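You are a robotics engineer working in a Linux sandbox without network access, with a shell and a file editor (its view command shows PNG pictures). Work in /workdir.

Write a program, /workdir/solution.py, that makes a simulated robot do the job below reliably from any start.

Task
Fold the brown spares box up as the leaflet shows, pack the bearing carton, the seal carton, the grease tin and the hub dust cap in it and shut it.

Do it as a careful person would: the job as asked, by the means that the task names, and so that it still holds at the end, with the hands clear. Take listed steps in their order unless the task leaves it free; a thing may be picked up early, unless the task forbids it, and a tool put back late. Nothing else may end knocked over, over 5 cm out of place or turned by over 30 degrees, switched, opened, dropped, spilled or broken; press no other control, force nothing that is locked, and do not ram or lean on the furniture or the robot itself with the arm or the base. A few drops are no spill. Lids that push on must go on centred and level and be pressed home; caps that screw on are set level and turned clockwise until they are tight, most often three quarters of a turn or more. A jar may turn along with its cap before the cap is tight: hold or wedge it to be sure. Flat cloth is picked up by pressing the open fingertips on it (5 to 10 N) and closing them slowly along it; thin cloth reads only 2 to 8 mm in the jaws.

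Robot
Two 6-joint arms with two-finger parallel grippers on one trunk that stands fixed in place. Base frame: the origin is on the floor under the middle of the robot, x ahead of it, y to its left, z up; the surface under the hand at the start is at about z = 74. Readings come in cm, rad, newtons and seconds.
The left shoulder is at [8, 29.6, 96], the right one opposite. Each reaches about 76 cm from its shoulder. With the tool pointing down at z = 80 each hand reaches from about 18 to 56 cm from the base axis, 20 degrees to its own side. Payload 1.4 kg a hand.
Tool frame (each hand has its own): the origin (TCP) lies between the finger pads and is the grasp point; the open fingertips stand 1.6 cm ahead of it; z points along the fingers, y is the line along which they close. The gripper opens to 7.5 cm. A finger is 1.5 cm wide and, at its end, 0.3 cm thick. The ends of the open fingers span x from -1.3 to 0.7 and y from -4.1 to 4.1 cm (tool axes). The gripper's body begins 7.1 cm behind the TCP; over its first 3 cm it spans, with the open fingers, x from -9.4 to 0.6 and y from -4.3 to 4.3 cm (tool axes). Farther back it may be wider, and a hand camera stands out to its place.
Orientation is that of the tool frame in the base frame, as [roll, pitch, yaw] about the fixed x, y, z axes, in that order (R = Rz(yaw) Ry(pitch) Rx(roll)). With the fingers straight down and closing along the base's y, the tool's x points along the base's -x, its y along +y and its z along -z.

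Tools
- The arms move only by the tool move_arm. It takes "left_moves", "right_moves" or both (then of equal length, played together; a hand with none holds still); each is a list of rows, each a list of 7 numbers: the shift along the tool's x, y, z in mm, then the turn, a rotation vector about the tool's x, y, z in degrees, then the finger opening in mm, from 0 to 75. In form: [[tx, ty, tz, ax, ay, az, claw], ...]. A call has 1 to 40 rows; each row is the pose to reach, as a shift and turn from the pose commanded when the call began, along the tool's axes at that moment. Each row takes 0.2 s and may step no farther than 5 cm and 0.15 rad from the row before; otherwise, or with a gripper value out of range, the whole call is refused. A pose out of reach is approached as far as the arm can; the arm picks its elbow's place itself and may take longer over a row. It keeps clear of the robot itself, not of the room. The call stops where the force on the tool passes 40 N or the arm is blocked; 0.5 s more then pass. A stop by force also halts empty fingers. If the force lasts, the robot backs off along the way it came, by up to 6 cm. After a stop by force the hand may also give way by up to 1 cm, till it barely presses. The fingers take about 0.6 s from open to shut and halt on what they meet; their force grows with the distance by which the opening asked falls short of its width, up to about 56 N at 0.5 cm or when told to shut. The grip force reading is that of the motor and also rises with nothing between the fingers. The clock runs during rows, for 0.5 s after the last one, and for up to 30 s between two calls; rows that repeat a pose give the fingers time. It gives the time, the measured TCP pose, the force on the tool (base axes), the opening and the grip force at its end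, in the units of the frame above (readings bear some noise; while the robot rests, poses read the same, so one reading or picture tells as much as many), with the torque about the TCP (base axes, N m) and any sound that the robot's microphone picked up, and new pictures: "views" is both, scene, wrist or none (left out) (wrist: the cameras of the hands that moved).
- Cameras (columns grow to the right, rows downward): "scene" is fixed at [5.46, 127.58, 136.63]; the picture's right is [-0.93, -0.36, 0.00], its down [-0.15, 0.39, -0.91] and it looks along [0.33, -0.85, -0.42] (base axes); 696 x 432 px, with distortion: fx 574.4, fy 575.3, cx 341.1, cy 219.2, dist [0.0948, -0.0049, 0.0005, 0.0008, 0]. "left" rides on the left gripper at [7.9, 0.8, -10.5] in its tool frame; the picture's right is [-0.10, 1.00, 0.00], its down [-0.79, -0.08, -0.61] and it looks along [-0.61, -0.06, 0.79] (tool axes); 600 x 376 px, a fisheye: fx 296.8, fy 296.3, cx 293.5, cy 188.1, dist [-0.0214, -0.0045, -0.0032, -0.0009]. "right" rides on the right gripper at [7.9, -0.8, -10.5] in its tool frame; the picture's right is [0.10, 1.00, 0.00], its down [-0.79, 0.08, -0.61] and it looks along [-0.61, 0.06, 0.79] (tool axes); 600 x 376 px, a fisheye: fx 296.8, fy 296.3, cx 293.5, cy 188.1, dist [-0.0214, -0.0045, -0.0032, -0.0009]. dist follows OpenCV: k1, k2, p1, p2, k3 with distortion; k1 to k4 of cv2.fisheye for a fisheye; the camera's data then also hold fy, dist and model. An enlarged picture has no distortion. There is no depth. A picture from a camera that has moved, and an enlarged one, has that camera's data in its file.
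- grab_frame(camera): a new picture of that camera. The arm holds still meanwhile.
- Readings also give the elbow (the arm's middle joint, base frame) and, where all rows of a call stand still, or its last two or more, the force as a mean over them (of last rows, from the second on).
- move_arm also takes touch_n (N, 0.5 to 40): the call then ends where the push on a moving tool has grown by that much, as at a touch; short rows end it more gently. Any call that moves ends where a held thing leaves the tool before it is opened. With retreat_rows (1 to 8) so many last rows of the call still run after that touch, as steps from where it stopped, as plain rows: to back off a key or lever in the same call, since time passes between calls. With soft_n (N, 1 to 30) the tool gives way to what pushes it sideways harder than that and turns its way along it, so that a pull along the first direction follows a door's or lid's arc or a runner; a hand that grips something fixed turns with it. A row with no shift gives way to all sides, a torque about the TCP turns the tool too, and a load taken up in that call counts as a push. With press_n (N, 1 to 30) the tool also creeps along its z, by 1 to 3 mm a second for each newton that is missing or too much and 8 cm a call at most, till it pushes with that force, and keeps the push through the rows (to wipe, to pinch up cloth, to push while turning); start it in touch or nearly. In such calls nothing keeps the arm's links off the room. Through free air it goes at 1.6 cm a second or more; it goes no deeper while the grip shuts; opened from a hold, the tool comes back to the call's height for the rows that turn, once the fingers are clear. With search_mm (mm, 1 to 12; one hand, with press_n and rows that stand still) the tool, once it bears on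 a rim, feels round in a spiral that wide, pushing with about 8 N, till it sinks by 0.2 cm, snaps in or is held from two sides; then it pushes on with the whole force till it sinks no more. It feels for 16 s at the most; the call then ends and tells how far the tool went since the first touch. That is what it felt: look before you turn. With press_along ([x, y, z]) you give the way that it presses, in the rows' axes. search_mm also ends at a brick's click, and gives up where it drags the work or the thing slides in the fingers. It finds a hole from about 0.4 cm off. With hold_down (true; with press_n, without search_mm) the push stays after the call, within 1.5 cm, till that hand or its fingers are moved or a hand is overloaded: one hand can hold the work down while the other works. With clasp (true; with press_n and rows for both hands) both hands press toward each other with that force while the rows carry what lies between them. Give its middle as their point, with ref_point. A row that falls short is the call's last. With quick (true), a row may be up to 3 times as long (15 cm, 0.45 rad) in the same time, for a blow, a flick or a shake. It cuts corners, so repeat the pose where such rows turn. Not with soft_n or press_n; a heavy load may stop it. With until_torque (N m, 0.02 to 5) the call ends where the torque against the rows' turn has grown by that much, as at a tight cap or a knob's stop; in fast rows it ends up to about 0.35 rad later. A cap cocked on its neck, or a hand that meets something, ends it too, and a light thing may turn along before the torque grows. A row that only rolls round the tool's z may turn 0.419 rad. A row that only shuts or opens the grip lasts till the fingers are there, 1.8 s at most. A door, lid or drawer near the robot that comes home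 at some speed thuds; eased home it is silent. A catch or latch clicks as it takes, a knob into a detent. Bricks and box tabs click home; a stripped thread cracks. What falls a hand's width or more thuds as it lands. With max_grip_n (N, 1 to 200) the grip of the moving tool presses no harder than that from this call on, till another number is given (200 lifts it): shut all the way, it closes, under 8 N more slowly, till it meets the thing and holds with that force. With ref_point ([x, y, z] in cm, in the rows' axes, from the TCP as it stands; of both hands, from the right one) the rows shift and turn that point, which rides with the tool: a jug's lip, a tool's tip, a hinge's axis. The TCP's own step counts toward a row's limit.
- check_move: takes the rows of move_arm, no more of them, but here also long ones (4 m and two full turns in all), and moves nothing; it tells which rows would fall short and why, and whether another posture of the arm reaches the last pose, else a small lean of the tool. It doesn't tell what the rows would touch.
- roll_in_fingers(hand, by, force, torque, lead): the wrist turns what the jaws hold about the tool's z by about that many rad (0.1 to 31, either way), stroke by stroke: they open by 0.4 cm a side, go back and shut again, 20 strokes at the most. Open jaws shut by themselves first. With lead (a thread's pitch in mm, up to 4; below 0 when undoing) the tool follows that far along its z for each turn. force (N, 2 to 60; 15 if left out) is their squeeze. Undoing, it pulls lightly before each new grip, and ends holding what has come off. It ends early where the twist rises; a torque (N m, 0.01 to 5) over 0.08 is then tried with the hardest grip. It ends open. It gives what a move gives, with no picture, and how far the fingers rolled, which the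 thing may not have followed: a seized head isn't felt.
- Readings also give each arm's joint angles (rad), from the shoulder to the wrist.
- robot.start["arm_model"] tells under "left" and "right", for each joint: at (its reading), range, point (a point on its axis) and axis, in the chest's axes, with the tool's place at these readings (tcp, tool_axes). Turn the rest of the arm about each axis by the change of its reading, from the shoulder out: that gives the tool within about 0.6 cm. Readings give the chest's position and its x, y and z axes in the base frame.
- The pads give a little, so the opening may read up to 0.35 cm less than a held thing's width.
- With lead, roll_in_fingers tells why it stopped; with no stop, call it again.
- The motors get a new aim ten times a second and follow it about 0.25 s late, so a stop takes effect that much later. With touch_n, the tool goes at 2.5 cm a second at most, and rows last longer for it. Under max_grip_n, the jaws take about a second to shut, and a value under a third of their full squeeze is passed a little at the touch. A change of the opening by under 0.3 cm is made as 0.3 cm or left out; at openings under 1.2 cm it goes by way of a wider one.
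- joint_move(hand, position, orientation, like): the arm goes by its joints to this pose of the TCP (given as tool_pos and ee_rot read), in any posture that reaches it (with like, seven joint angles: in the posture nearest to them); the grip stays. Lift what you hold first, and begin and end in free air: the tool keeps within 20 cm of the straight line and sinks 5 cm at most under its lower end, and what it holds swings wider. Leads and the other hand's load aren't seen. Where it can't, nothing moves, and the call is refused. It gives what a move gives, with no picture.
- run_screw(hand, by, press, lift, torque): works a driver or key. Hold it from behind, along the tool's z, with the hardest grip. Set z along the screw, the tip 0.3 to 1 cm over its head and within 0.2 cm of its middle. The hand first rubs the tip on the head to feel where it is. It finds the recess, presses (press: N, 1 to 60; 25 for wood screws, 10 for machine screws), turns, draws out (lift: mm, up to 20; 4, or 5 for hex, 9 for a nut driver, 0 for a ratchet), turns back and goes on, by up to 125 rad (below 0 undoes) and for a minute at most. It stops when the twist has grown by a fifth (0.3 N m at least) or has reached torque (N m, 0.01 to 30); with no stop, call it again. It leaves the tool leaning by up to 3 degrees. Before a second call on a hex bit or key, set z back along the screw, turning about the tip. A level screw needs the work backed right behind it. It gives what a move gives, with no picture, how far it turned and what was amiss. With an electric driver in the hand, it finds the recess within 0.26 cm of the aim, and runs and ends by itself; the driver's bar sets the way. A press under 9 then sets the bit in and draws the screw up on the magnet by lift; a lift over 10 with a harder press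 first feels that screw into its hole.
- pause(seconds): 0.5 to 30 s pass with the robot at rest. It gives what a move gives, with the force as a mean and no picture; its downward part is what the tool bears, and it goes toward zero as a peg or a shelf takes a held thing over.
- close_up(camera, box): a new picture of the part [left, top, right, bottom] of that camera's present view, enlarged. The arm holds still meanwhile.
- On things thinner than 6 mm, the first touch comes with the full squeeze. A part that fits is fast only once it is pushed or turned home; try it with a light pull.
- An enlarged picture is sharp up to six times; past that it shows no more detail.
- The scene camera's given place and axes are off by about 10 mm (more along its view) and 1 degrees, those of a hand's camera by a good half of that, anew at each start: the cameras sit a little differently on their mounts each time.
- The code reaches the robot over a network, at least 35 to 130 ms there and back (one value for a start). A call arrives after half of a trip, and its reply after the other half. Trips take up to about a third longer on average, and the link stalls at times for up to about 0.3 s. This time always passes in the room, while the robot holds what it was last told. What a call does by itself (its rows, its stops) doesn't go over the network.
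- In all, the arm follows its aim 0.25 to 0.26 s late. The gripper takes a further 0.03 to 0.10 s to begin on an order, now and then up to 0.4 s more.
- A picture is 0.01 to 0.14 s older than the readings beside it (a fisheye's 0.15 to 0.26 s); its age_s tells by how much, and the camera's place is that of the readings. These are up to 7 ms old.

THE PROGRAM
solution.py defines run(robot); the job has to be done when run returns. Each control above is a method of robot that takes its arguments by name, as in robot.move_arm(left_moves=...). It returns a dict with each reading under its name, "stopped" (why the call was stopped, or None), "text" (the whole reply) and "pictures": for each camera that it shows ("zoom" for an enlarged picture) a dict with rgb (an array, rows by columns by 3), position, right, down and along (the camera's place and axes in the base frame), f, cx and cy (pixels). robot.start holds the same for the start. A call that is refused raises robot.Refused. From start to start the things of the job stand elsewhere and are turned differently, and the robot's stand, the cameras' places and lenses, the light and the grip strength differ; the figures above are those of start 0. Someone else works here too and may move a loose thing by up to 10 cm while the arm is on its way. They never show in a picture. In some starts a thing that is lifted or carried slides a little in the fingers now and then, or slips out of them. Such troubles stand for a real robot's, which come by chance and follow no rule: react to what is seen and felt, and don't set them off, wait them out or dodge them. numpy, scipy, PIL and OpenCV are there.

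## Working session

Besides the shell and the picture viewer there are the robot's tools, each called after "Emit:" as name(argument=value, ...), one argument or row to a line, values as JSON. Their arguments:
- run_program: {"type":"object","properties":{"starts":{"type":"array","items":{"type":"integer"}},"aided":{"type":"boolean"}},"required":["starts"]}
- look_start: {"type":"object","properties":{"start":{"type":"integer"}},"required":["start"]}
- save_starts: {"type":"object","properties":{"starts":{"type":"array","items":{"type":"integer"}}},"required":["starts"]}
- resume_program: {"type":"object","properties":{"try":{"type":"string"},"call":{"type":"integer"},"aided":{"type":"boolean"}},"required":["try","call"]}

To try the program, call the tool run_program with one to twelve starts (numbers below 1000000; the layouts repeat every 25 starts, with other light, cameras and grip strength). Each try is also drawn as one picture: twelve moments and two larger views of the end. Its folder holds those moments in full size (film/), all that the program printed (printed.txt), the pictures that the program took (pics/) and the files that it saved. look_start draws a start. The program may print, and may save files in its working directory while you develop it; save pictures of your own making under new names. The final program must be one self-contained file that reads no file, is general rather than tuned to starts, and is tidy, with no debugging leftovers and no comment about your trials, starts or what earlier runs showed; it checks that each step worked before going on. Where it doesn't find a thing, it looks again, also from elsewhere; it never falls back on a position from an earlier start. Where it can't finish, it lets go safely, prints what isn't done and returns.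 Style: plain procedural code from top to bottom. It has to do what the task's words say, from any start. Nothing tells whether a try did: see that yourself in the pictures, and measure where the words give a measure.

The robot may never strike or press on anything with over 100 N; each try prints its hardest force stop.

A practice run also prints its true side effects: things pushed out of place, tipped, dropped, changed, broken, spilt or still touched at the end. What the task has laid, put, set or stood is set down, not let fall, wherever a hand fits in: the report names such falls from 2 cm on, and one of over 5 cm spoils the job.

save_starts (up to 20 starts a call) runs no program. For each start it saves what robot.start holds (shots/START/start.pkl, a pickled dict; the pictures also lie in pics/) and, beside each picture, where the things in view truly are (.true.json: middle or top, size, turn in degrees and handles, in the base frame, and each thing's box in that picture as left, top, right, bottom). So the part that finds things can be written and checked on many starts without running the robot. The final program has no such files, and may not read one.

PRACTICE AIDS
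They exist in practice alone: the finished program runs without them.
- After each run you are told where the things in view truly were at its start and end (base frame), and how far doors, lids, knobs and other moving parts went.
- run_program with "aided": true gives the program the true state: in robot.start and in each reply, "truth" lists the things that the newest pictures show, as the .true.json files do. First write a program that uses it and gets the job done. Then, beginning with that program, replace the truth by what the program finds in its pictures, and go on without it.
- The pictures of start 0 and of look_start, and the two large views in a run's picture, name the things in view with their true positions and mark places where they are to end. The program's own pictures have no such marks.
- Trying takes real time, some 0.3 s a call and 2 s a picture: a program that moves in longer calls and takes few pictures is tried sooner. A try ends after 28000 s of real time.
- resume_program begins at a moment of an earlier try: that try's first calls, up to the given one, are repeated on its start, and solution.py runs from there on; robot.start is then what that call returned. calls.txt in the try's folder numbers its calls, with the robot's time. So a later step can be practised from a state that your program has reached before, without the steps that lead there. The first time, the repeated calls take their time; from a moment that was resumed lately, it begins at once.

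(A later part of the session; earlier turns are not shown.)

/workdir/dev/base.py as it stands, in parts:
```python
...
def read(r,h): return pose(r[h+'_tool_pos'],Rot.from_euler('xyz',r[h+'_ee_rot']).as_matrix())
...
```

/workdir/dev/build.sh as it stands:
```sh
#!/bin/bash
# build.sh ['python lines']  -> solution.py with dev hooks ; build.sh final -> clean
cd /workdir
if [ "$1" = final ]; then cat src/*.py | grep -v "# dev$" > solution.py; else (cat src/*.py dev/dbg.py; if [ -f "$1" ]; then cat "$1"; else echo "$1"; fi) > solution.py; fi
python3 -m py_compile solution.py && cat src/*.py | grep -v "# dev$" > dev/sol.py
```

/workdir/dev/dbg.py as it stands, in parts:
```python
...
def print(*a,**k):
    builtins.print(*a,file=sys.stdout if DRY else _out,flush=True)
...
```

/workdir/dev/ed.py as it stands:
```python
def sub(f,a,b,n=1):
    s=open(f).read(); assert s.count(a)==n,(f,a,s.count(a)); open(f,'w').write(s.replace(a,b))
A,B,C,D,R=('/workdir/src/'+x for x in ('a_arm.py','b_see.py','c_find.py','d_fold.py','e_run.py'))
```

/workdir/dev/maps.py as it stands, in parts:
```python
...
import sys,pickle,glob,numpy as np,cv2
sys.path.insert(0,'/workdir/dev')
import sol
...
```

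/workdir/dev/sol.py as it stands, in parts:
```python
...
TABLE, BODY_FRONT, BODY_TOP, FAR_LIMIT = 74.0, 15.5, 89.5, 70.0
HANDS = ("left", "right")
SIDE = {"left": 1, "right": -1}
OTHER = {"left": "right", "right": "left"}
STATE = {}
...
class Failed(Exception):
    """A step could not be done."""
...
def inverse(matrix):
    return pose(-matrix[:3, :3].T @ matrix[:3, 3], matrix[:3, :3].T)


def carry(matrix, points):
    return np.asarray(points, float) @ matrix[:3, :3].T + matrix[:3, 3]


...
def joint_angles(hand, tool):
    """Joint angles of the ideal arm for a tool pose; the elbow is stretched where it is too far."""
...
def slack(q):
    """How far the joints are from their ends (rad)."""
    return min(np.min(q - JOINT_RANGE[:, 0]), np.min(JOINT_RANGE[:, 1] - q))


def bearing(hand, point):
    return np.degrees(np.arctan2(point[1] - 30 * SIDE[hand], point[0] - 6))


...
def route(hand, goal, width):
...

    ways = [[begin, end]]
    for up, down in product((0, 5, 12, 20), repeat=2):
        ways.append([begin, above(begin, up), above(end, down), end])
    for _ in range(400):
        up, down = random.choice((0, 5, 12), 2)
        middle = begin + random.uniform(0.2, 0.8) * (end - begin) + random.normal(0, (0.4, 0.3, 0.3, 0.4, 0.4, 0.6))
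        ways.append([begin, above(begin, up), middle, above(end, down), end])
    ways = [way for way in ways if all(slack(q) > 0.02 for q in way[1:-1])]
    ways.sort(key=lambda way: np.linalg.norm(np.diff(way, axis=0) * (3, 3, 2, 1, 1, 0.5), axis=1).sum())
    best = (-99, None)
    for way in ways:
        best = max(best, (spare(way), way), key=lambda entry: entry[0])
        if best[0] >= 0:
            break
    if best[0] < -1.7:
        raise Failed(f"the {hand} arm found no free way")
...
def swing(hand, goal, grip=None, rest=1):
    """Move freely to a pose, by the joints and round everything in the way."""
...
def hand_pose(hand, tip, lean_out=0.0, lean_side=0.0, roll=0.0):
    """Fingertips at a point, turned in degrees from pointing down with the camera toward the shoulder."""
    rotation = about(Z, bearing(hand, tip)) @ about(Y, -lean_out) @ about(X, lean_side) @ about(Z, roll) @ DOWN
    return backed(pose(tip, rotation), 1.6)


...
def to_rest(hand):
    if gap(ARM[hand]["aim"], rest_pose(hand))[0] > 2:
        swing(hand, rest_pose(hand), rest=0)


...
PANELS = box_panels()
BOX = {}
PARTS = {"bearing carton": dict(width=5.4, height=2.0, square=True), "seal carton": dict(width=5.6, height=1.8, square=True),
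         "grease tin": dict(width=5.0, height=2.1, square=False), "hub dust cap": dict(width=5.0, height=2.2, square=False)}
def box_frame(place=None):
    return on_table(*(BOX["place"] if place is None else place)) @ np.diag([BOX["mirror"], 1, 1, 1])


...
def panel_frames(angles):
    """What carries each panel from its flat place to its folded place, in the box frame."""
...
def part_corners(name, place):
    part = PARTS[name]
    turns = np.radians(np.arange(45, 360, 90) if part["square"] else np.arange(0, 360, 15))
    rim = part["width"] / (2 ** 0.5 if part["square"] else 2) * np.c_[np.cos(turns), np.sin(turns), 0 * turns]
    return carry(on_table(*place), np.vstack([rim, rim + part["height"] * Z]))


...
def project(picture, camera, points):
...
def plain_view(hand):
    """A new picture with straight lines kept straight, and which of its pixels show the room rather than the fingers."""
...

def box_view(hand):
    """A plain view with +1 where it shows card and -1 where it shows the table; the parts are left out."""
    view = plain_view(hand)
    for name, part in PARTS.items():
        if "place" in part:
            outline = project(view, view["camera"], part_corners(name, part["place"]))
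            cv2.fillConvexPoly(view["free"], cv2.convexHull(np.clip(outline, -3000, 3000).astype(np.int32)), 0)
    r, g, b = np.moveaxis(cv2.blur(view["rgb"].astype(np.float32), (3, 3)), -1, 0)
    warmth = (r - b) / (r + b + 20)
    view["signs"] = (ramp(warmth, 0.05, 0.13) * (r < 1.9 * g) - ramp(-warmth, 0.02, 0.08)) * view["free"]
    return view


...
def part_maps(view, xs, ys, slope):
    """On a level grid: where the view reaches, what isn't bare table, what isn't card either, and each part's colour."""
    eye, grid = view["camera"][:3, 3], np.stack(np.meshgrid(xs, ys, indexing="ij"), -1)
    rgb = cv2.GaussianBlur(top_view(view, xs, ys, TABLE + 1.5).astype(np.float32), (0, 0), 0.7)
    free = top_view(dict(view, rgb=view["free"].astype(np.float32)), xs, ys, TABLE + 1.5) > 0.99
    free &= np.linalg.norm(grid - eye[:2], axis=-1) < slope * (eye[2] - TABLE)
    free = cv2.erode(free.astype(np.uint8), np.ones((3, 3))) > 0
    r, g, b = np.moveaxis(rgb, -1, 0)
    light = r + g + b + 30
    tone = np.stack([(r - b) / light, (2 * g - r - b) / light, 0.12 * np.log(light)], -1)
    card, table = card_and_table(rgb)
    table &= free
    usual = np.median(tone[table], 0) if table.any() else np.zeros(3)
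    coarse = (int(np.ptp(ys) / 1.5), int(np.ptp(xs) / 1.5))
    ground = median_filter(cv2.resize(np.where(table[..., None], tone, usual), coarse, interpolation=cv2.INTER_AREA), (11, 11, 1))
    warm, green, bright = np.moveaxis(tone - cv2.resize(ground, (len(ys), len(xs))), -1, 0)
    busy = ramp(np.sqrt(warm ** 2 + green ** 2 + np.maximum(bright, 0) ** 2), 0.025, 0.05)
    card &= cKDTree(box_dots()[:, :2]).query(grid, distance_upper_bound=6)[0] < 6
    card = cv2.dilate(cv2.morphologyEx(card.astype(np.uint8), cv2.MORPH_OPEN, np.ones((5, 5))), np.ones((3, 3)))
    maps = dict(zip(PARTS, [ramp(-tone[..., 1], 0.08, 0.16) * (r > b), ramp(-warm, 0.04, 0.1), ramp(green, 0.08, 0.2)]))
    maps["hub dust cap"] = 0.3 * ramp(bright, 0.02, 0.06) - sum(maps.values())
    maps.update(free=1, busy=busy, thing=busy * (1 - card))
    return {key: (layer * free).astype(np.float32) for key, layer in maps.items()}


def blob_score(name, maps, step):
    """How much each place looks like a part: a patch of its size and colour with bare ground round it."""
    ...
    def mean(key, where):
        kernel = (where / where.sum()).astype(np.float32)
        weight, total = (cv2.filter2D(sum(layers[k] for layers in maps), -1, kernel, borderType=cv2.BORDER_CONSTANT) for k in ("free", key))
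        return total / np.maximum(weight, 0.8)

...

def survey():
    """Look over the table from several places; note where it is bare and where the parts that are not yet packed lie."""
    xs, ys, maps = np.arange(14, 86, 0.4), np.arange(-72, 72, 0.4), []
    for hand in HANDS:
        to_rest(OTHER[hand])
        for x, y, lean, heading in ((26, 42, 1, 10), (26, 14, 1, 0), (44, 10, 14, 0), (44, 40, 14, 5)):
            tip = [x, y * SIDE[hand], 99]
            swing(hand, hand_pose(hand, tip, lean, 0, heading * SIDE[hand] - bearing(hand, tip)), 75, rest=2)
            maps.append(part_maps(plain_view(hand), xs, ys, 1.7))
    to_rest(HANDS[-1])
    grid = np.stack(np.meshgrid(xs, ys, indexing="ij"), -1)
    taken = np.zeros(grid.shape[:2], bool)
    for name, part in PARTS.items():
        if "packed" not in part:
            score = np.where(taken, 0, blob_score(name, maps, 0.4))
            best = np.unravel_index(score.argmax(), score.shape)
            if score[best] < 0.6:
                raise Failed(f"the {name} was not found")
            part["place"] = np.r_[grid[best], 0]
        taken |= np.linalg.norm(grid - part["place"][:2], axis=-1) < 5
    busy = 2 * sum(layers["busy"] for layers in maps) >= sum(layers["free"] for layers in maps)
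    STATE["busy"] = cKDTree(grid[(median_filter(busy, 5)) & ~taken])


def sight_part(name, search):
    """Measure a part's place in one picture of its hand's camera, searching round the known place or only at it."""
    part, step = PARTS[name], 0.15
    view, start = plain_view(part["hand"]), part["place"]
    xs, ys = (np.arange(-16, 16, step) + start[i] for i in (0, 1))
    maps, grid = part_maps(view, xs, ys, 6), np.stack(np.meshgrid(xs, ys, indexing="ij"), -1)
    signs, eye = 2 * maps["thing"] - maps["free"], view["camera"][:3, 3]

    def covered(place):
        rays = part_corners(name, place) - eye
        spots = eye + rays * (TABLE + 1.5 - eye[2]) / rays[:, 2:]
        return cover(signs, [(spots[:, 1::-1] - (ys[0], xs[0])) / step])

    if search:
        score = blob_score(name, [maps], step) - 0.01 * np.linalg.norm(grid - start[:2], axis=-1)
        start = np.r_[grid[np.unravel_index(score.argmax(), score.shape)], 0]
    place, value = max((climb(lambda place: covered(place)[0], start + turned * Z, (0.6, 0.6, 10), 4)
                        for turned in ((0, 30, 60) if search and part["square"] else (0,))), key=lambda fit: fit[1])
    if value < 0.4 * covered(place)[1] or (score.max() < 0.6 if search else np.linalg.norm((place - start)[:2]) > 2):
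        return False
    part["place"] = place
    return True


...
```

View /tmp/a.png

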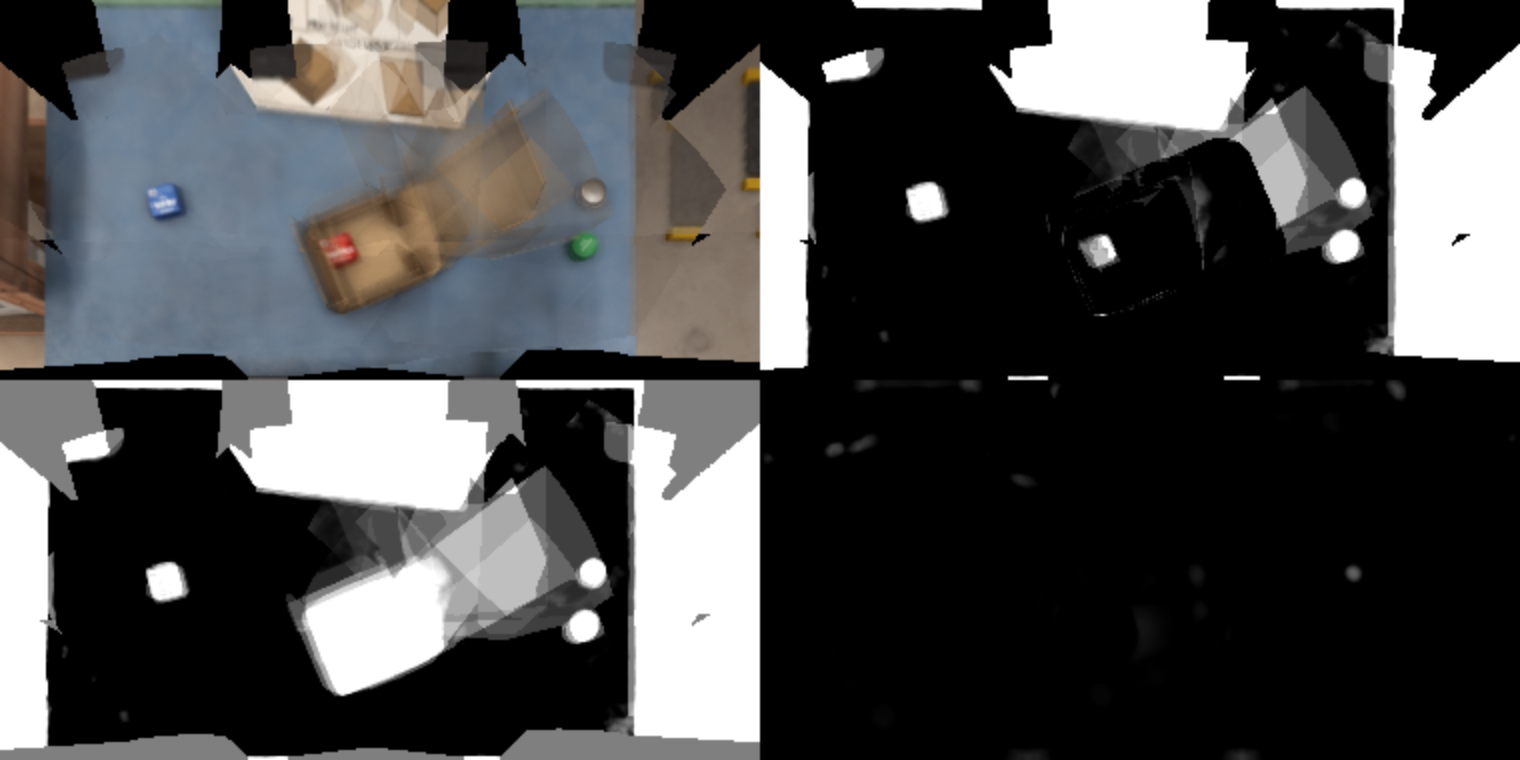

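```bash
cd /workdir && python3 - <<'E'
import sys; sys.path.insert(0,'/workdir/dev')
from ed import *
sub(C,'''def box_view(hand):
    """A plain view with +1 where it shows card and -1 where it shows the table; the parts are left out."""
    view = plain_view(hand)
    for name, part in PARTS.items():
        if "place" in part:
            outline = project(view, view["camera"], part_corners(name, part["place"]))
            cv2.fillConvexPoly(view["free"], cv2.convexHull(np.clip(outline, -3000, 3000).astype(np.int32)), 0)
''','''def leave_out(view, corners):
    outline = project(view, view["camera"], corners)
    cv2.fillConvexPoly(view["free"], cv2.convexHull(np.clip(outline, -3000, 3000).astype(np.int32)), 0)


def box_view(hand):
    """A plain view with +1 where it shows card and -1 where it shows the table; the parts are left out."""
    view = plain_view(hand)
    for name, part in PARTS.items():
        if "place" in part:
            leave_out(view, part_corners(name, part["place"]))
''')
sub(C,'''    eye, grid = view["camera"][:3, 3], np.stack(np.meshgrid(xs, ys, indexing="ij"), -1)
    rgb =''','''    eye, grid = view["camera"][:3, 3], np.stack(np.meshgrid(xs, ys, indexing="ij"), -1)
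    frames = panel_frames(BOX["angles"])
    for name, panel in PANELS.items():
        corners = carry(box_frame() @ frames[name], panel["corners"])
        if corners[:, 2].max() > TABLE + 8 and carry(inverse(view["camera"]), corners)[:, 2].min() > 1:
            leave_out(view, corners + 0.2 * (corners - corners.mean(0)))
    rgb =''')
old=open(C).read(); i=old.index('def survey():'); j=old.index('def sight_part(')
new='''def survey():
    """Look over the table from several places; note where it is bare and where the parts that are not yet packed lie."""
    xs, ys, maps = np.arange(14, 86, 0.4), np.arange(-72, 72, 0.4), []
    grid = np.stack(np.meshgrid(xs, ys, indexing="ij"), -1)
    for places in (((26, 42, 1, 10), (26, 14, 1, 0), (44, 10, 14, 0), (44, 40, 14, 5)),
                   ((24, 52, 1, 25), (38, 52, 8, 20), (48, 27, 20, 0), (34, 2, 5, -25))):
        for hand in HANDS:
            to_rest(OTHER[hand])
            for x, y, lean, heading in places:
                tip = [x, y * SIDE[hand], 99]
                swing(hand, hand_pose(hand, tip, lean, 0, heading * SIDE[hand] - bearing(hand, tip)), 75, rest=2)
                maps.append(part_maps(plain_view(hand), xs, ys, 1.7))
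        to_rest(HANDS[-1])
        taken, missing = np.zeros(grid.shape[:2], bool), []
        for name, part in PARTS.items():
            if "packed" not in part:
                known = np.linalg.norm(grid - part["place"][:2], axis=-1) < 2.5 if "place" in part else 0
                score = np.where(taken, 0, blob_score(name, maps, 0.4) + 0.25 * known)
                best = np.unravel_index(score.argmax(), score.shape)
                print(f"  survey {name} {grid[best].round(1)} {score[best]:.2f} next {score[np.linalg.norm(grid - grid[best], axis=-1) > 5].max():.2f}")  # dev
                if score[best] < (0.9 if len(maps) == 8 else 0.6):
                    missing.append(name)
                    continue
                part["place"] = np.r_[grid[best], 0]
            taken |= np.linalg.norm(grid - part["place"][:2], axis=-1) < 5
        if not missing:
            busy = 2 * sum(layers["busy"] for layers in maps) >= sum(layers["free"] for layers in maps)
            STATE["busy"] = cKDTree(grid[(median_filter(busy, 5)) & ~taken])
            return
    raise Failed(f"the {missing[0]} was not found")


'''
open(C,'w').write(old[:i]+new+old[j:])
E
dev/build.sh '' && python3 dev/maps.py 060_start7 480 499; python3 - <<'E'
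import sys; sys.path.insert(0,'/workdir/dev')
from sol import *
for hand in HANDS:
  for x,y,lean,heading in ((26, 42, 1, 10), (26, 14, 1, 0), (44, 10, 14, 0), (44, 40, 14, 5),(24, 52, 1, 25), (38, 52, 8, 20), (48, 27, 20, 0), (34, 2, 5, -25)):
    tip=[x,y*SIDE[hand],99]; print(round(slack(joint_angles(hand,hand_pose(hand, tip, lean, 0, heading * SIDE[hand] - bearing(hand, tip)))),2),end=' ')
E
```

```text
0.13 0.13 0.19 0.26 0.11 0.1 0.38 -0.01 0.13 0.13 0.19 0.26 0.11 0.1 0.38 -0.01 
```

View /tmp/a.png

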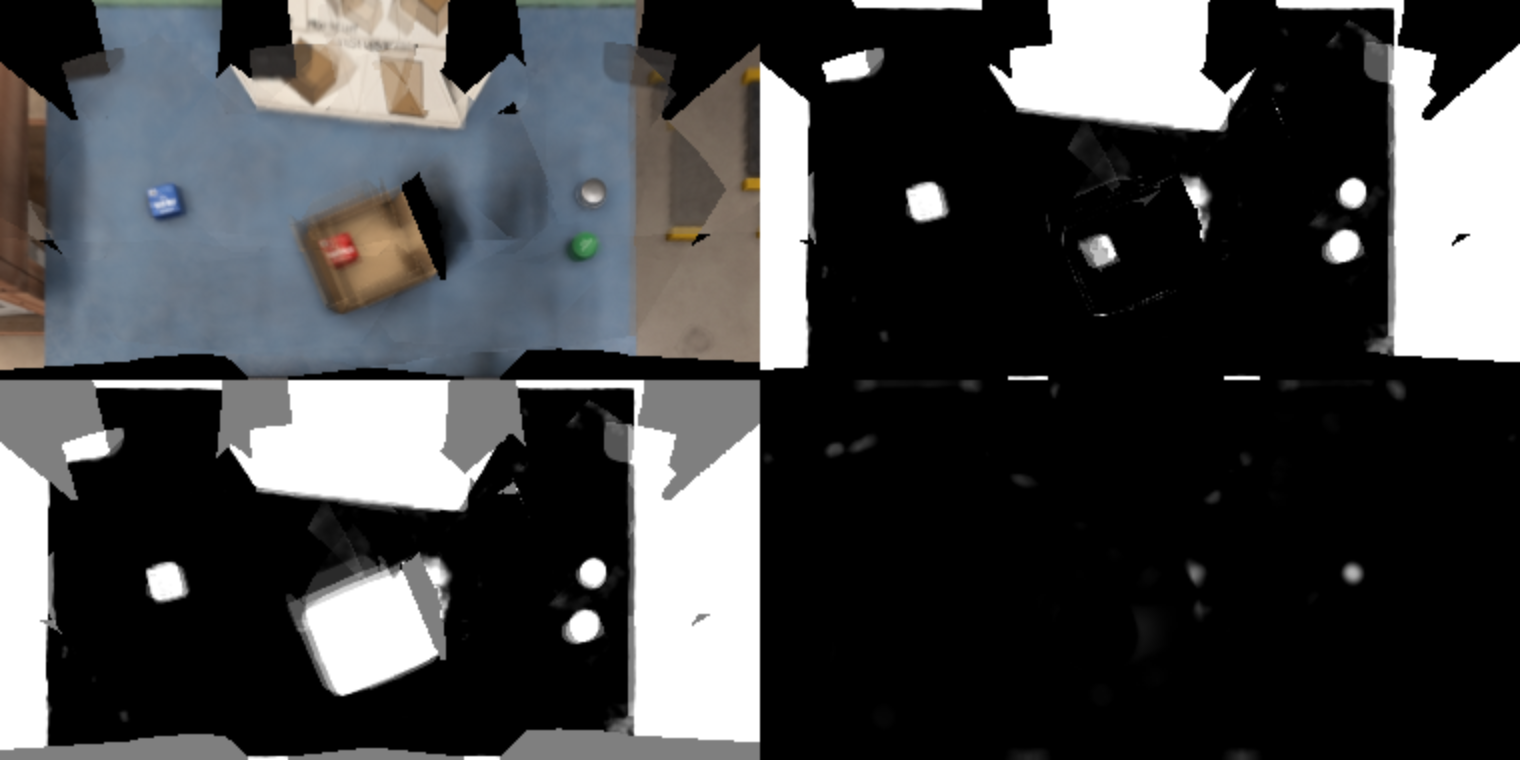

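```bash
cd /workdir && python3 - <<'E'
import sys; sys.path.insert(0,'/workdir/dev')
from ed import *
sub(C,"(34, 2, 5, -25)","(36, 2, 14, -20)")
sub(A,"ways = [way for way in ways if all(slack(q) > 0.02 for q in way[1:-1])]","ways = [way for way in ways if all(slack(q) > min(0.03, slack(begin), slack(end)) - 0.01 for q in way)]")
E
(dev/dry 5 | grep -E '!|Try|Not|Err|route|calls|Trace|line') ; (dev/dry 1 | grep -E '!|Try|Not|Err|route|calls|Trace|line'); dev/build.sh ''
```

```text
calls 364 t 1049 cpu 35
calls 364 t 1053 cpu 35
```

Emit:
run_program(
  starts=[1,3,5,6,7,8,9,10,11,12,13,14],
  aided=true,
)

```text
start 1: the simulator could not run this start; take another

start 3: the program ran to its end; ended at 1319 s after 545 calls; force stops 0; side effects: none; picture: runs/061_start3/film.png
truly, at the start (base frame, cm): brown spares box middle [46.4, 9.8, 74.1], turned -175.0 degrees; bearing carton middle [48.3, 45.6, 75.0], turned 30.0 degrees; brown spares box inside top [46.4, 9.6, 74.3], turned -175.0 degrees; seal carton middle [29.9, 34.1, 74.9], turned -111.0 degrees; grease tin middle [45.8, -39.7, 75.1], turned 26.0 degrees; hub dust cap middle [33.5, -33.1, 75.1], turned -132.0 degrees; brown spares box right back ear middle [36.2, -3.0, 74.1], turned to 0.0 degrees (shut 90.0, open 0.0); brown spares box right lid wing middle [38.4, -14.6, 74.1], turned to 0.0 degrees (shut 90.0, open 0.0); brown spares box right side middle [35.1, 8.7, 74.1], turned to 0.0 degrees (shut 90.0, open 0.0); brown spares box right front ear middle [34.0, 20.4, 74.1], turned to -0.0 degrees (shut 90.0, open 0.0); brown spares box back wall middle [47.5, -2.0, 74.1], turned to -0.0 degrees (shut 90.0, open 0.0); brown spares box lid middle [48.6,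 -13.2, 74.1], turned to 0.0 degrees (shut 90.0, open 0.0); brown spares box front wall middle [45.2, 21.5, 74.1], turned to -0.0 degrees (shut 90.0, open 0.0); brown spares box wall top middle [45.0, 24.5, 74.1], turned to -0.0 degrees (shut 90.0, open 0.0); brown spares box inner wall middle [44.7, 27.5, 74.1], turned to -0.0 degrees (shut 90.0, open 0.0); brown spares box lid flap middle [49.6, -24.0, 74.1], turned to 0.0 degrees (shut 90.0, open 0.0)
truly, at the end (base frame, cm): brown spares box middle [38.3, 2.1, 74.1], turned -156.0 degrees; bearing carton middle [39.4, 6.6, 75.3], turned -65.0 degrees; brown spares box inside top [38.3, 1.9, 74.3], turned -156.0 degrees; brown spares box wall top middle [34.7, 10.2, 79.5], turned to 84.6 degrees (shut 90.0, open 0.0); brown spares box front wall middle [34.6, 10.5, 76.8], turned to 89.5 degrees (shut 90.0, open 0.0); brown spares box left front ear middle [40.0, 12.5, 76.8], turned to 89.6 degrees (shut 90.0, open 0.0); brown spares box inner wall middle [34.9, 9.9, 76.9], turned to 94.9 degrees (shut 90.0, open 0.0); brown spares box lid flap middle [35.1, 9.5, 77.4], turned to 87.6 degrees (shut 90.0, open 0.0); brown spares box right back ear middle [36.6, -8.3, 76.8], turned to 89.8 degrees (shut 90.0, open 0.0); brown spares box back wall middle [42.0, -6.4, 76.8], turned to 87.7 degrees (shut 90.0, open 0.0); brown spares box right lid wing middle [30.9, -1.5, 77.4], turned to 88.6 degrees (shut 90.0, open 0.0); brown spares box right side middle [30.3, -1.4, 76.8], turned to 89.2 degrees (shut 90.0, open 0.0); brown spares box lid middle [38.6, 1.5, 79.5], turned to 91.9 degrees (shut 90.0, open 0.0); brown spares box left lid wing middle [46.0, 5.1, 77.4], turned to 87.9 degrees (shut 90.0, open 0.0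); brown spares box left side middle [46.2, 5.6, 76.8], turned to 89.2 degrees (shut 90.0, open 0.0)
truly, parts that move: brown spares box right back ear turns from 90 (shut) to 0 (open) degrees: 0 at the start, -37 to 161.6 on the way, 89.8 at the end; brown spares box right lid wing turns from 90 (shut) to 0 (open) degrees: 0 at the start, 0 to 150 on the way, 88.6 at the end; brown spares box right side turns from 90 (shut) to 0 (open) degrees: 0 at the start, 0 to 150.4 on the way, 89.2 at the end; brown spares box right front ear turns from 90 (shut) to 0 (open) degrees: -0 at the start, -36.6 to 152.7 on the way, 89.7 at the end; brown spares box back wall turns from 90 (shut) to 0 (open) degrees: -0 at the start, -1.3 to 90.5 on the way, 87.7 at the end; brown spares box lid turns from 90 (shut) to 0 (open) degrees: 0 at the start, -0.2 to 91.9 on the way, 91.9 at the end; brown spares box front wall turns from 90 (shut) to 0 (open) degrees: -0 at the start, -0.2 to 90.6 on the way, 89.5 at the end; brown spares box wall top turns from 90 (shut) to 0 (open) degrees: -0 at the start, -2.3 to 86.6 on the way, 84.6 at the end

start 5: the program ran to its end; ended at 1443 s after 584 calls; force stops 0; side effects: none; picture: runs/061_start5/film.png
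truly, at the start (base frame, cm): brown spares box middle [47.7, -0.9, 74.1], turned -167.0 degrees; bearing carton middle [29.1, 4.2, 75.0], turned 89.0 degrees; brown spares box inside top [47.7, -1.0, 74.3], turned -167.0 degrees; seal carton middle [60.6, 22.5, 74.9], turned 152.0 degrees; grease tin middle [49.1, -44.3, 75.1], turned -166.0 degrees; hub dust cap middle [30.9, -34.9, 75.1], turned 75.0 degrees; brown spares box right lid wing middle [43.0, -26.1, 74.1], turned to 0.0 degrees (shut 90.0, open 0.0); brown spares box right back ear middle [39.3, -14.9, 74.1], turned to 0.0 degrees (shut 90.0, open 0.0); brown spares box lid middle [52.9, -23.4, 74.1], turned to 0.0 degrees (shut 90.0, open 0.0); brown spares box back wall middle [50.4, -12.4, 74.1], turned to -0.0 degrees (shut 90.0, open 0.0); brown spares box lid flap middle [55.3, -34.0, 74.1], turned to -0.0 degrees (shut 90.0, open 0.0); brown spares box right side middle [36.7, -3.4, 74.1], turned to -0.0 degrees (shut 90.0, open 0.0); brown spares box left lid wing middle [63.0, -21.5, 74.1], turned to 0.0 degrees (shut 90.0, open 0.0); brown spares box inner wall middle [43.7, 16.4, 74.1], turned to -0.0 degrees (shut 90.0, open 0.0); brown spares box left back ear middle [61.4, -9.8, 74.1], turned to 0.0 degrees (shut 90.0, open 0.0); brown spares box wall top middle [44.4, 13.6, 74.1], turned to -0.0 degrees (shut 90.0, open 0.0)
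truly, at the end (base frame, cm): brown spares box middle [40.5, 2.4, 74.1], turned -156.0 degrees; brown spares box inside top [40.5, 2.3, 74.3], turned -156.0 degrees; seal carton middle [35.0, 5.2, 75.2], turned 114.0 degrees; brown spares box wall top middle [36.9, 10.5, 79.5], turned to 80.2 degrees (shut 90.0, open 0.0); brown spares box front wall middle [36.8, 10.8, 76.8], turned to 89.6 degrees (shut 90.0, open 0.0); brown spares box left front ear middle [42.1, 12.8, 76.8], turned to 89.6 degrees (shut 90.0, open 0.0); brown spares box inner wall middle [37.0, 10.2, 77.0], turned to 99.3 degrees (shut 90.0, open 0.0); brown spares box lid flap middle [37.2, 9.8, 77.4], turned to 87.3 degrees (shut 90.0, open 0.0); brown spares box right back ear middle [38.8, -8.0, 76.8], turned to 89.7 degrees (shut 90.0, open 0.0); brown spares box back wall middle [44.2, -6.0, 76.8], turned to 87.6 degrees (shut 90.0, open 0.0); brown spares box lid middle [40.8, 1.8, 79.5], turned to 91.9 degrees (shut 90.0, open 0.0); brown spares box right lid wing middle [33.1, -1.2, 77.4], turned to 88.7 degrees (shut 90.0, open 0.0); brown spares box right side middle [32.5, -1.1, 76.8], turned to 89.2 degrees (shut 90.0, open 0.0); brown spares box left lid wing middle [48.1, 5.5, 77.4], turned to 89.5 degrees (shut 90.0, open 0.0); brown spares box left side middle [48.4, 5.9, 76.8], turned to 90.1 degrees (shut 90.0, open 0.0)
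truly, parts that move: brown spares box right lid wing turns from 90 (shut) to 0 (open) degrees: 0 at the start, 0 to 150.6 on the way, 88.7 at the end; brown spares box right back ear turns from 90 (shut) to 0 (open) degrees: 0 at the start, -32.8 to 160.3 on the way, 89.7 at the end; brown spares box lid turns from 90 (shut) to 0 (open) degrees: 0 at the start, -0.3 to 91.9 on the way, 91.9 at the end; brown spares box back wall turns from 90 (shut) to 0 (open) degrees: -0 at the start, -1.3 to 90.5 on the way, 87.6 at the end; brown spares box lid flap turns from 90 (shut) to 0 (open) degrees: -0 at the start, -13.9 to 102.2 on the way, 87.3 at the end; brown spares box right side turns from 90 (shut) to 0 (open) degrees: -0 at the start, -0.1 to 149.3 on the way, 89.2 at the end; brown spares box left lid wing turns from 90 (shut) to 0 (open) degrees: 0 at the start, 0 to 151.4 on the way, 89.5 at the end; brown spares box inner wall turns from 90 (shut) to 0 (open) degrees: -0 at the start, -0 to 128.5 on the way, 99.3 at the end

start 6: the simulator could not run this start; take another

start 7: the program ran to its end; ended at 1380 s after 580 calls; force stops 0; side effects: none; picture: runs/061_start7/film.png
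truly, at the start (base frame, cm): brown spares box middle [51.9, 11.9, 74.1], turned 174.0 degrees; bearing carton middle [36.9, 47.5, 75.0], turned -178.0 degrees; brown spares box inside top [51.9, 11.8, 74.3], turned 174.0 degrees; seal carton middle [65.8, 36.4, 74.9], turned 129.0 degrees; grease tin middle [37.4, -26.6, 75.1], turned -14.0 degrees; hub dust cap middle [26.2, 1.2, 75.1], turned -16.0 degrees; brown spares box right lid wing middle [39.3, -10.4, 74.1], turned to 0.0 degrees (shut 90.0, open 0.0); brown spares box right back ear middle [39.5, 1.4, 74.1], turned to 0.0 degrees (shut 90.0, open 0.0); brown spares box right front ear middle [41.8, 24.7, 74.1], turned to -0.0 degrees (shut 90.0, open 0.0); brown spares box lid middle [49.6, -11.1, 74.1], turned to 0.0 degrees (shut 90.0, open 0.0); brown spares box right side middle [40.7, 13.1, 74.1], turned to 0.0 degrees (shut 90.0, open 0.0); brown spares box back wall middle [50.7, 0.2, 74.1], turned to -0.0 degrees (shut 90.0, open 0.0); brown spares box lid flap middle [48.5, -21.9, 74.1], turned to 0.0 degrees (shut 90.0, open 0.0); brown spares box front wall middle [53.1, 23.7, 74.1], turned to -0.0 degrees (shut 90.0, open 0.0); brown spares box wall top middle [53.4, 26.7, 74.1], turned to -0.0 degrees (shut 90.0, open 0.0); brown spares box inner wall middle [53.7, 29.6, 74.1], turned to -0.0 degrees (shut 90.0, open 0.0)
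truly, at the end (base frame, cm): brown spares box middle [39.7, 2.6, 74.1], turned -156.0 degrees; seal carton middle [34.2, 5.0, 75.2], turned 23.0 degrees; brown spares box wall top middle [36.1, 10.7, 79.5], turned to 82.2 degrees (shut 90.0, open 0.0); brown spares box left front ear middle [41.4, 13.0, 76.8], turned to 89.6 degrees (shut 90.0, open 0.0); brown spares box front wall middle [36.0, 11.0, 76.8], turned to 89.5 degrees (shut 90.0, open 0.0); brown spares box inner wall middle [36.3, 10.3, 76.9], turned to 97.0 degrees (shut 90.0, open 0.0); brown spares box lid flap middle [36.5, 9.9, 77.4], turned to 87.6 degrees (shut 90.0, open 0.0); brown spares box right back ear middle [38.1, -7.8, 76.8], turned to 89.7 degrees (shut 90.0, open 0.0); brown spares box back wall middle [43.5, -5.9, 76.8], turned to 87.6 degrees (shut 90.0, open 0.0); brown spares box lid middle [40.0, 1.9, 79.5], turned to 92.0 degrees (shut 90.0, open 0.0); brown spares box right lid wing middle [32.4, -1.1, 77.4], turned to 89.5 degrees (shut 90.0, open 0.0); brown spares box left lid wing middle [47.4, 5.6, 77.4], turned to 89.1 degrees (shut 90.0, open 0.0); brown spares box left side middle [47.7, 6.1, 76.8], turned to 90.0 degrees (shut 90.0, open 0.0); brown spares box right side middle [31.8, -1.0, 76.8], turned to 89.2 degrees (shut 90.0, open 0.0)
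truly, parts that move: brown spares box right lid wing turns from 90 (shut) to 0 (open) degrees: 0 at the start, 0 to 153 on the way, 89.5 at the end; brown spares box right back ear turns from 90 (shut) to 0 (open) degrees: 0 at the start, -29.5 to 161.4 on the way, 89.7 at the end; brown spares box right front ear turns from 90 (shut) to 0 (open) degrees: -0 at the start, -29 to 152.2 on the way, 89.6 at the end; brown spares box lid turns from 90 (shut) to 0 (open) degrees: 0 at the start, -0.3 to 92 on the way, 92 at the end; brown spares box right side turns from 90 (shut) to 0 (open) degrees: 0 at the start, 0 to 148.6 on the way, 89.2 at the end; brown spares box back wall turns from 90 (shut) to 0 (open) degrees: -0 at the start, -1.4 to 90.5 on the way, 87.6 at the end; brown spares box lid flap turns from 90 (shut) to 0 (open) degrees: 0 at the start, -12.3 to 107.2 on the way, 87.6 at the end; brown spares box front wall turns from 90 (shut) to 0 (open) degrees: -0 at the start, -0.4 to 90.6 on the way, 89.5 at the end

start 8: the program ran to its end; ended at 1275 s after 522 calls; force stops 0; side effects: none; picture: runs/061_start8/film.png
truly, at the start (base frame, cm): brown spares box middle [44.7, 5.0, 74.1], turned 176.0 degrees; bearing carton middle [57.9, 33.8, 75.0], turned -130.0 degrees; brown spares box inside top [44.7, 4.8, 74.3], turned 176.0 degrees; seal carton middle [35.3, 32.0, 74.9], turned -110.0 degrees; grease tin middle [41.4, -41.4, 75.1], turned 3.0 degrees; hub dust cap middle [50.4, -45.9, 75.1], turned -155.0 degrees; brown spares box right back ear middle [32.5, -5.9, 74.1], turned to 0.0 degrees (shut 90.0, open 0.0); brown spares box right lid wing middle [32.7, -17.7, 74.1], turned to 0.0 degrees (shut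 90.0, open 0.0); brown spares box back wall middle [43.8, -6.8, 74.1], turned to -0.0 degrees (shut 90.0, open 0.0); brown spares box lid middle [43.0, -18.1, 74.1], turned to 0.0 degrees (shut 90.0, open 0.0); brown spares box right side middle [33.4, 5.8, 74.1], turned to 0.0 degrees (shut 90.0, open 0.0); brown spares box lid flap middle [42.2, -28.9, 74.1], turned to 0.0 degrees (shut 90.0, open 0.0); brown spares box left lid wing middle [53.2, -19.2, 74.1], turned to 0.0 degrees (shut 90.0, open 0.0); brown spares box left back ear middle [55.1, -7.6, 74.1], turned to 0.0 degrees (shut 90.0, open 0.0); brown spares box right front ear middle [34.3, 17.5, 74.1], turned to -0.0 degrees (shut 90.0, open 0.0); brown spares box left side middle [56.0, 4.1, 74.1], turned to 0.0 degrees (shut 90.0, open 0.0)
truly, at the end (base frame, cm): brown spares box middle [38.3, 2.7, 74.1], turned -157.0 degrees; bearing carton middle [39.4, 8.0, 75.3], turned -157.0 degrees; brown spares box inside top [38.4, 2.5, 74.3], turned -157.0 degrees; brown spares box wall top middle [34.9, 10.8, 79.5], turned to 81.9 degrees (shut 90.0, open 0.0); brown spares box front wall middle [34.8, 11.1, 76.8], turned to 89.5 degrees (shut 90.0, open 0.0); brown spares box left front ear middle [40.2, 13.0, 76.8], turned to 89.6 degrees (shut 90.0, open 0.0); brown spares box inner wall middle [35.0, 10.5, 76.9], turned to 97.3 degrees (shut 90.0, open 0.0); brown spares box lid flap middle [35.2, 10.1, 77.3], turned to 87.6 degrees (shut 90.0, open 0.0); brown spares box right back ear middle [36.5, -7.7, 76.8], turned to 89.7 degrees (shut 90.0, open 0.0); brown spares box back wall middle [42.0, -5.9, 76.8], turned to 87.6 degrees (shut 90.0, open 0.0); brown spares box lid middle [38.6,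 2.0, 79.5], turned to 92.1 degrees (shut 90.0, open 0.0); brown spares box right lid wing middle [30.9, -0.9, 77.4], turned to 89.6 degrees (shut 90.0, open 0.0); brown spares box left lid wing middle [46.1, 5.6, 77.4], turned to 88.1 degrees (shut 90.0, open 0.0); brown spares box left side middle [46.3, 6.0, 76.8], turned to 89.8 degrees (shut 90.0, open 0.0); brown spares box right side middle [30.3, -0.7, 76.8], turned to 89.2 degrees (shut 90.0, open 0.0)
truly, parts that move: brown spares box right back ear turns from 90 (shut) to 0 (open) degrees: 0 at the start, -38.3 to 161.4 on the way, 89.7 at the end; brown spares box right lid wing turns from 90 (shut) to 0 (open) degrees: 0 at the start, 0 to 152.8 on the way, 89.6 at the end; brown spares box back wall turns from 90 (shut) to 0 (open) degrees: -0 at the start, -1 to 90.5 on the way, 87.6 at the end; brown spares box lid turns from 90 (shut) to 0 (open) degrees: 0 at the start, -0.3 to 92.1 on the way, 92.1 at the end; brown spares box right side turns from 90 (shut) to 0 (open) degrees: 0 at the start, 0 to 150.8 on the way, 89.2 at the end; brown spares box lid flap turns from 90 (shut) to 0 (open) degrees: 0 at the start, -13.2 to 113.7 on the way, 87.6 at the end; brown spares box left lid wing turns from 90 (shut) to 0 (open) degrees: 0 at the start, 0 to 153 on the way, 88.1 at the end; brown spares box left back ear turns from 90 (shut) to 0 (open) degrees: 0 at the start, -41.5 to 158.1 on the way, 89.5 at the end

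start 9: the program ran to its end; ended at 1459 s after 596 calls; force stops 0; side effects: none; picture: runs/061_start9/film.png
truly, at the start (base frame, cm): brown spares box middle [51.1, 8.4, 74.1], turned 164.0 degrees; bearing carton middle [47.6, 41.1, 75.0], turned -164.0 degrees; brown spares box inside top [51.0, 8.2, 74.3], turned 164.0 degrees; seal carton middle [60.7, 32.2, 74.9], turned -169.0 degrees; grease tin middle [49.8, -37.4, 75.1], turned 71.0 degrees; hub dust cap middle [41.0, -33.6, 75.1], turned -92.0 degrees; brown spares box right lid wing middle [34.9, -11.5, 74.1], turned to 0.0 degrees (shut 90.0, open 0.0); brown spares box right front ear middle [43.3, 22.7, 74.1], turned to -0.0 degrees (shut 90.0, open 0.0); brown spares box right side middle [40.2, 11.4, 74.1], turned to 0.0 degrees (shut 90.0, open 0.0); brown spares box right back ear middle [37.0, 0.1, 74.1], turned to 0.0 degrees (shut 90.0, open 0.0); brown spares box lid middle [44.8, -13.9, 74.1], turned to 0.0 degrees (shut 90.0, open 0.0); brown spares box lid flap middle [41.9, -24.4, 74.1], turned to 0.0 degrees (shut 90.0, open 0.0); brown spares box back wall middle [47.9, -3.0, 74.1], turned to -0.0 degrees (shut 90.0, open 0.0); brown spares box front wall middle [54.2, 19.8, 74.1], turned to -0.0 degrees (shut 90.0, open 0.0); brown spares box wall top middle [55.0, 22.6, 74.1], turned to -0.0 degrees (shut 90.0, open 0.0); brown spares box inner wall middle [55.8, 25.5, 74.1], turned to -0.0 degrees (shut 90.0, open 0.0)
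truly, at the end (base frame, cm): brown spares box middle [38.2, 1.9, 74.1], turned -157.0 degrees; brown spares box inside top [38.3, 1.7, 74.3], turned -157.0 degrees; seal carton middle [32.8, 4.4, 75.2], turned 112.0 degrees; brown spares box wall top middle [34.7, 10.0, 79.5], turned to 82.6 degrees (shut 90.0, open 0.0); brown spares box left front ear middle [40.0, 12.3, 76.8], turned to 89.6 degrees (shut 90.0, open 0.0); brown spares box front wall middle [34.6, 10.3, 76.8], turned to 89.5 degrees (shut 90.0, open 0.0); brown spares box inner wall middle [34.9, 9.7, 76.9], turned to 96.6 degrees (shut 90.0, open 0.0); brown spares box lid flap middle [35.0, 9.3, 77.1], turned to 88.2 degrees (shut 90.0, open 0.0); brown spares box right back ear middle [36.5, -8.4, 76.8], turned to 91.1 degrees (shut 90.0, open 0.0); brown spares box back wall middle [41.9, -6.6, 76.8], turned to 88.7 degrees (shut 90.0, open 0.0); brown spares box lid middle [38.5, 1.3, 79.4], turned to 91.8 degrees (shut 90.0, open 0.0); brown spares box left lid wing middle [45.9, 4.9, 77.3], turned to 88.0 degrees (shut 90.0, open 0.0); brown spares box left side middle [46.2, 5.4, 76.8], turned to 89.3 degrees (shut 90.0, open 0.0); brown spares box right lid wing middle [30.8, -1.6, 77.3], turned to 88.2 degrees (shut 90.0, open 0.0); brown spares box right side middle [30.3, -1.6, 76.8], turned to 89.3 degrees (shut 90.0, open 0.0)
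truly, parts that move: brown spares box right lid wing turns from 90 (shut) to 0 (open) degrees: 0 at the start, 0 to 149.5 on the way, 88.2 at the end; brown spares box right front ear turns from 90 (shut) to 0 (open) degrees: -0 at the start, -36.9 to 151.8 on the way, 89.7 at the end; brown spares box right side turns from 90 (shut) to 0 (open) degrees: 0 at the start, 0 to 150.5 on the way, 89.3 at the end; brown spares box right back ear turns from 90 (shut) to 0 (open) degrees: 0 at the start, -37.3 to 162 on the way, 91.1 at the end; brown spares box lid turns from 90 (shut) to 0 (open) degrees: 0 at the start, -0.4 to 91.8 on the way, 91.8 at the end; brown spares box lid flap turns from 90 (shut) to 0 (open) degrees: 0 at the start, -10.9 to 110.8 on the way, 88.2 at the end; brown spares box back wall turns from 90 (shut) to 0 (open) degrees: -0 at the start, -1 to 90.6 on the way, 88.7 at the end; brown spares box front wall turns from 90 (shut) to 0 (open) degrees: -0 at the start, -0.2 to 90.6 on the way, 89.5 at the end

start 10: the program ran to its end; ended at 1768 s after 714 calls; force stops 1, the hardest at 40 N; side effects: none; picture: runs/061_start10/film.png
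truly, at the start (base frame, cm): brown spares box middle [42.0, 8.5, 74.1], turned 19.0 degrees; bearing carton middle [31.8, 48.5, 75.0], turned 52.0 degrees; brown spares box inside top [41.9, 8.7, 74.3], turned 19.0 degrees; seal carton middle [52.9, 36.5, 74.9], turned 179.0 degrees; grease tin middle [66.2, -22.8, 75.1], turned 162.0 degrees; hub dust cap middle [46.9, -35.7, 75.1], turned -52.0 degrees; brown spares box lid middle [34.6, 30.4, 74.1], turned to 0.0 degrees (shut 90.0, open 0.0); brown spares box back wall middle [38.2, 19.7, 74.1], turned to -0.0 degrees (shut 90.0, open 0.0); brown spares box left lid wing middle [24.7, 27.5, 74.1], turned to 0.0 degrees (shut 90.0, open 0.0); brown spares box right lid wing middle [44.2, 34.1, 74.1], turned to 0.0 degrees (shut 90.0, open 0.0); brown spares box left back ear middle [27.5, 16.0, 74.1], turned to 0.0 degrees (shut 90.0, open 0.0); brown spares box right back ear middle [48.9, 23.3, 74.1], turned to 0.0 degrees (shut 90.0, open 0.0); brown spares box lid flap middle [31.1, 40.7, 74.1], turned to 0.0 degrees (shut 90.0, open 0.0); brown spares box left side middle [31.3, 4.9, 74.1], turned to 0.0 degrees (shut 90.0, open 0.0); brown spares box right side middle [52.7, 12.2, 74.1], turned to 0.0 degrees (shut 90.0, open 0.0); brown spares box front wall middle [45.8, -2.7, 74.1], turned to -0.0 degrees (shut 90.0, open 0.0)
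truly, at the end (base frame, cm): brown spares box middle [39.9, -1.0, 74.1], turned -22.0 degrees; bearing carton middle [43.9, 0.5, 75.3], turned -22.0 degrees; brown spares box inside top [39.9, -0.9, 74.3], turned -22.0 degrees; seal carton middle [37.1, 2.9, 75.2], turned 158.0 degrees; grease tin middle [41.1, -6.4, 75.3], turned -134.0 degrees; hub dust cap middle [34.6, -4.1, 75.4], turned 27.0 degrees; brown spares box left lid wing middle [37.1, 14.0, 87.2], turned to 89.1 degrees (shut 90.0, open 0.0); brown spares box lid flap middle [45.7, 13.3, 96.5], turned to 51.0 degrees (shut 90.0, open 0.0); brown spares box lid middle [45.5, 12.7, 86.4], turned to 31.2 degrees (shut 90.0, open 0.0); brown spares box wall top middle [36.5, -9.2, 79.5], turned to 79.9 degrees (shut 90.0, open 0.0); brown spares box front wall middle [36.4, -9.5, 76.8], turned to 89.6 degrees (shut 90.0, open 0.0); brown spares box inner wall middle [36.7, -8.9, 77.0], turned to 99.2 degrees (shut 90.0, open 0.0); brown spares box left back ear middle [37.8, 9.2, 76.9], turned to 93.7 degrees (shut 90.0, open 0.0); brown spares box back wall middle [44.0, 9.2, 76.1], turned to 45.6 degrees (shut 90.0, open 0.0); brown spares box right lid wing middle [52.3, 7.8, 87.2], turned to 89.6 degrees (shut 90.0, open 0.0); brown spares box left side middle [31.8, 2.3, 76.8], turned to 88.6 degrees (shut 90.0, open 0.0)
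truly, parts that move: brown spares box lid turns from 90 (shut) to 0 (open) degrees: 0 at the start, -0.3 to 59.1 on the way, 31.2 at the end; brown spares box back wall turns from 90 (shut) to 0 (open) degrees: -0 at the start, -0.7 to 90.6 on the way, 45.6 at the end; brown spares box left lid wing turns from 90 (shut) to 0 (open) degrees: 0 at the start, 0 to 151.7 on the way, 89.1 at the end; brown spares box right lid wing turns from 90 (shut) to 0 (open) degrees: 0 at the start, 0 to 151.4 on the way, 89.6 at the end; brown spares box left back ear turns from 90 (shut) to 0 (open) degrees: 0 at the start, -35.8 to 161.4 on the way, 93.7 at the end; brown spares box right back ear turns from 90 (shut) to 0 (open) degrees: 0 at the start, -48.7 to 160.1 on the way, 93.3 at the end; brown spares box lid flap turns from 90 (shut) to 0 (open) degrees: 0 at the start, -11.4 to 102.8 on the way, 51 at the end; brown spares box left side turns from 90 (shut) to 0 (open) degrees: 0 at the start, 0 to 150.1 on the way, 88.6 at the end

start 11: the program ran to its end; ended at 1903 s after 740 calls; force stops 0; side effects: none; picture: runs/061_start11/film.png
truly, at the start (base frame, cm): brown spares box middle [48.0, 4.2, 74.1], turned -169.0 degrees; bearing carton middle [43.8, 33.5, 75.0], turned -70.0 degrees; brown spares box inside top [48.0, 4.1, 74.3], turned -169.0 degrees; seal carton middle [42.5, 44.7, 74.9], turned -166.0 degrees; grease tin middle [65.4, -38.0, 75.1], turned 100.0 degrees; hub dust cap middle [33.2, -23.0, 75.1], turned 152.0 degrees; brown spares box right back ear middle [39.3, -9.5, 74.1], turned to 0.0 degrees (shut 90.0, open 0.0); brown spares box right side middle [36.9, 2.0, 74.1], turned to 0.0 degrees (shut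 90.0, open 0.0); brown spares box right lid wing middle [42.6, -20.8, 74.1], turned to 0.0 degrees (shut 90.0, open 0.0); brown spares box right front ear middle [34.6, 13.5, 74.1], turned to -0.0 degrees (shut 90.0, open 0.0); brown spares box back wall middle [50.3, -7.3, 74.1], turned to -0.0 degrees (shut 90.0, open 0.0); brown spares box lid middle [52.6, -18.4, 74.1], turned to 0.0 degrees (shut 90.0, open 0.0); brown spares box wall top middle [45.0, 18.8, 74.1], turned to -0.0 degrees (shut 90.0, open 0.0); brown spares box front wall middle [45.6, 15.8, 74.1], turned to -0.0 degrees (shut 90.0, open 0.0); brown spares box inner wall middle [44.5, 21.6, 74.1], turned to -0.0 degrees (shut 90.0, open 0.0); brown spares box lid flap middle [54.8, -29.0, 74.1], turned to 0.0 degrees (shut 90.0, open 0.0)
truly, at the end (base frame, cm): brown spares box middle [39.4, 5.8, 74.1], turned -153.0 degrees; bearing carton middle [39.7, 12.0, 75.3], turned -151.0 degrees; brown spares box inside top [39.4, 5.6, 74.3], turned -153.0 degrees; seal carton middle [33.4, 8.8, 75.2], turned 117.0 degrees; grease tin middle [43.0, 5.2, 75.3], turned 135.0 degrees; hub dust cap middle [37.7, 2.4, 75.4], turned 107.0 degrees; brown spares box right lid wing middle [38.5, -10.8, 87.0], turned to 88.9 degrees (shut 90.0, open 0.0); brown spares box wall top middle [35.4, 13.7, 79.5], turned to 78.8 degrees (shut 90.0, open 0.0); brown spares box front wall middle [35.2, 13.9, 76.8], turned to 89.6 degrees (shut 90.0, open 0.0); brown spares box left front ear middle [40.4, 16.2, 76.7], turned to 89.6 degrees (shut 90.0, open 0.0); brown spares box lid flap middle [47.4, -10.2, 95.4], turned to 69.7 degrees (shut 90.0, open 0.0); brown spares box inner wall middle [35.6, 13.3, 77.0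], turned to 100.3 degrees (shut 90.0, open 0.0); brown spares box lid middle [46.7, -8.7, 85.9], turned to 23.5 degrees (shut 90.0, open 0.0); brown spares box left side middle [47.0, 9.6, 76.8], turned to 91.4 degrees (shut 90.0, open 0.0); brown spares box right back ear middle [38.1, -4.5, 76.9], turned to 94.7 degrees (shut 90.0, open 0.0); brown spares box right side middle [31.6, 1.8, 76.8], turned to 88.7 degrees (shut 90.0, open 0.0)
truly, parts that move: brown spares box right back ear turns from 90 (shut) to 0 (open) degrees: 0 at the start, -36.7 to 161.6 on the way, 94.7 at the end; brown spares box right side turns from 90 (shut) to 0 (open) degrees: 0 at the start, 0 to 150.3 on the way, 88.7 at the end; brown spares box right lid wing turns from 90 (shut) to 0 (open) degrees: 0 at the start, 0 to 151.1 on the way, 88.9 at the end; brown spares box right front ear turns from 90 (shut) to 0 (open) degrees: -0 at the start, -36.2 to 152.1 on the way, 89.9 at the end; brown spares box back wall turns from 90 (shut) to 0 (open) degrees: -0 at the start, -1 to 90.7 on the way, 44.3 at the end; brown spares box lid turns from 90 (shut) to 0 (open) degrees: 0 at the start, -0.4 to 54.7 on the way, 23.5 at the end; brown spares box wall top turns from 90 (shut) to 0 (open) degrees: -0 at the start, -2.3 to 83.8 on the way, 78.8 at the end; brown spares box front wall turns from 90 (shut) to 0 (open) degrees: -0 at the start, -0.2 to 90.6 on the way, 89.6 at the end

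start 12: the simulator could not run this start; take another

start 13: the simulator could not run this start; take another

start 14: the simulator could not run this start; take another
```

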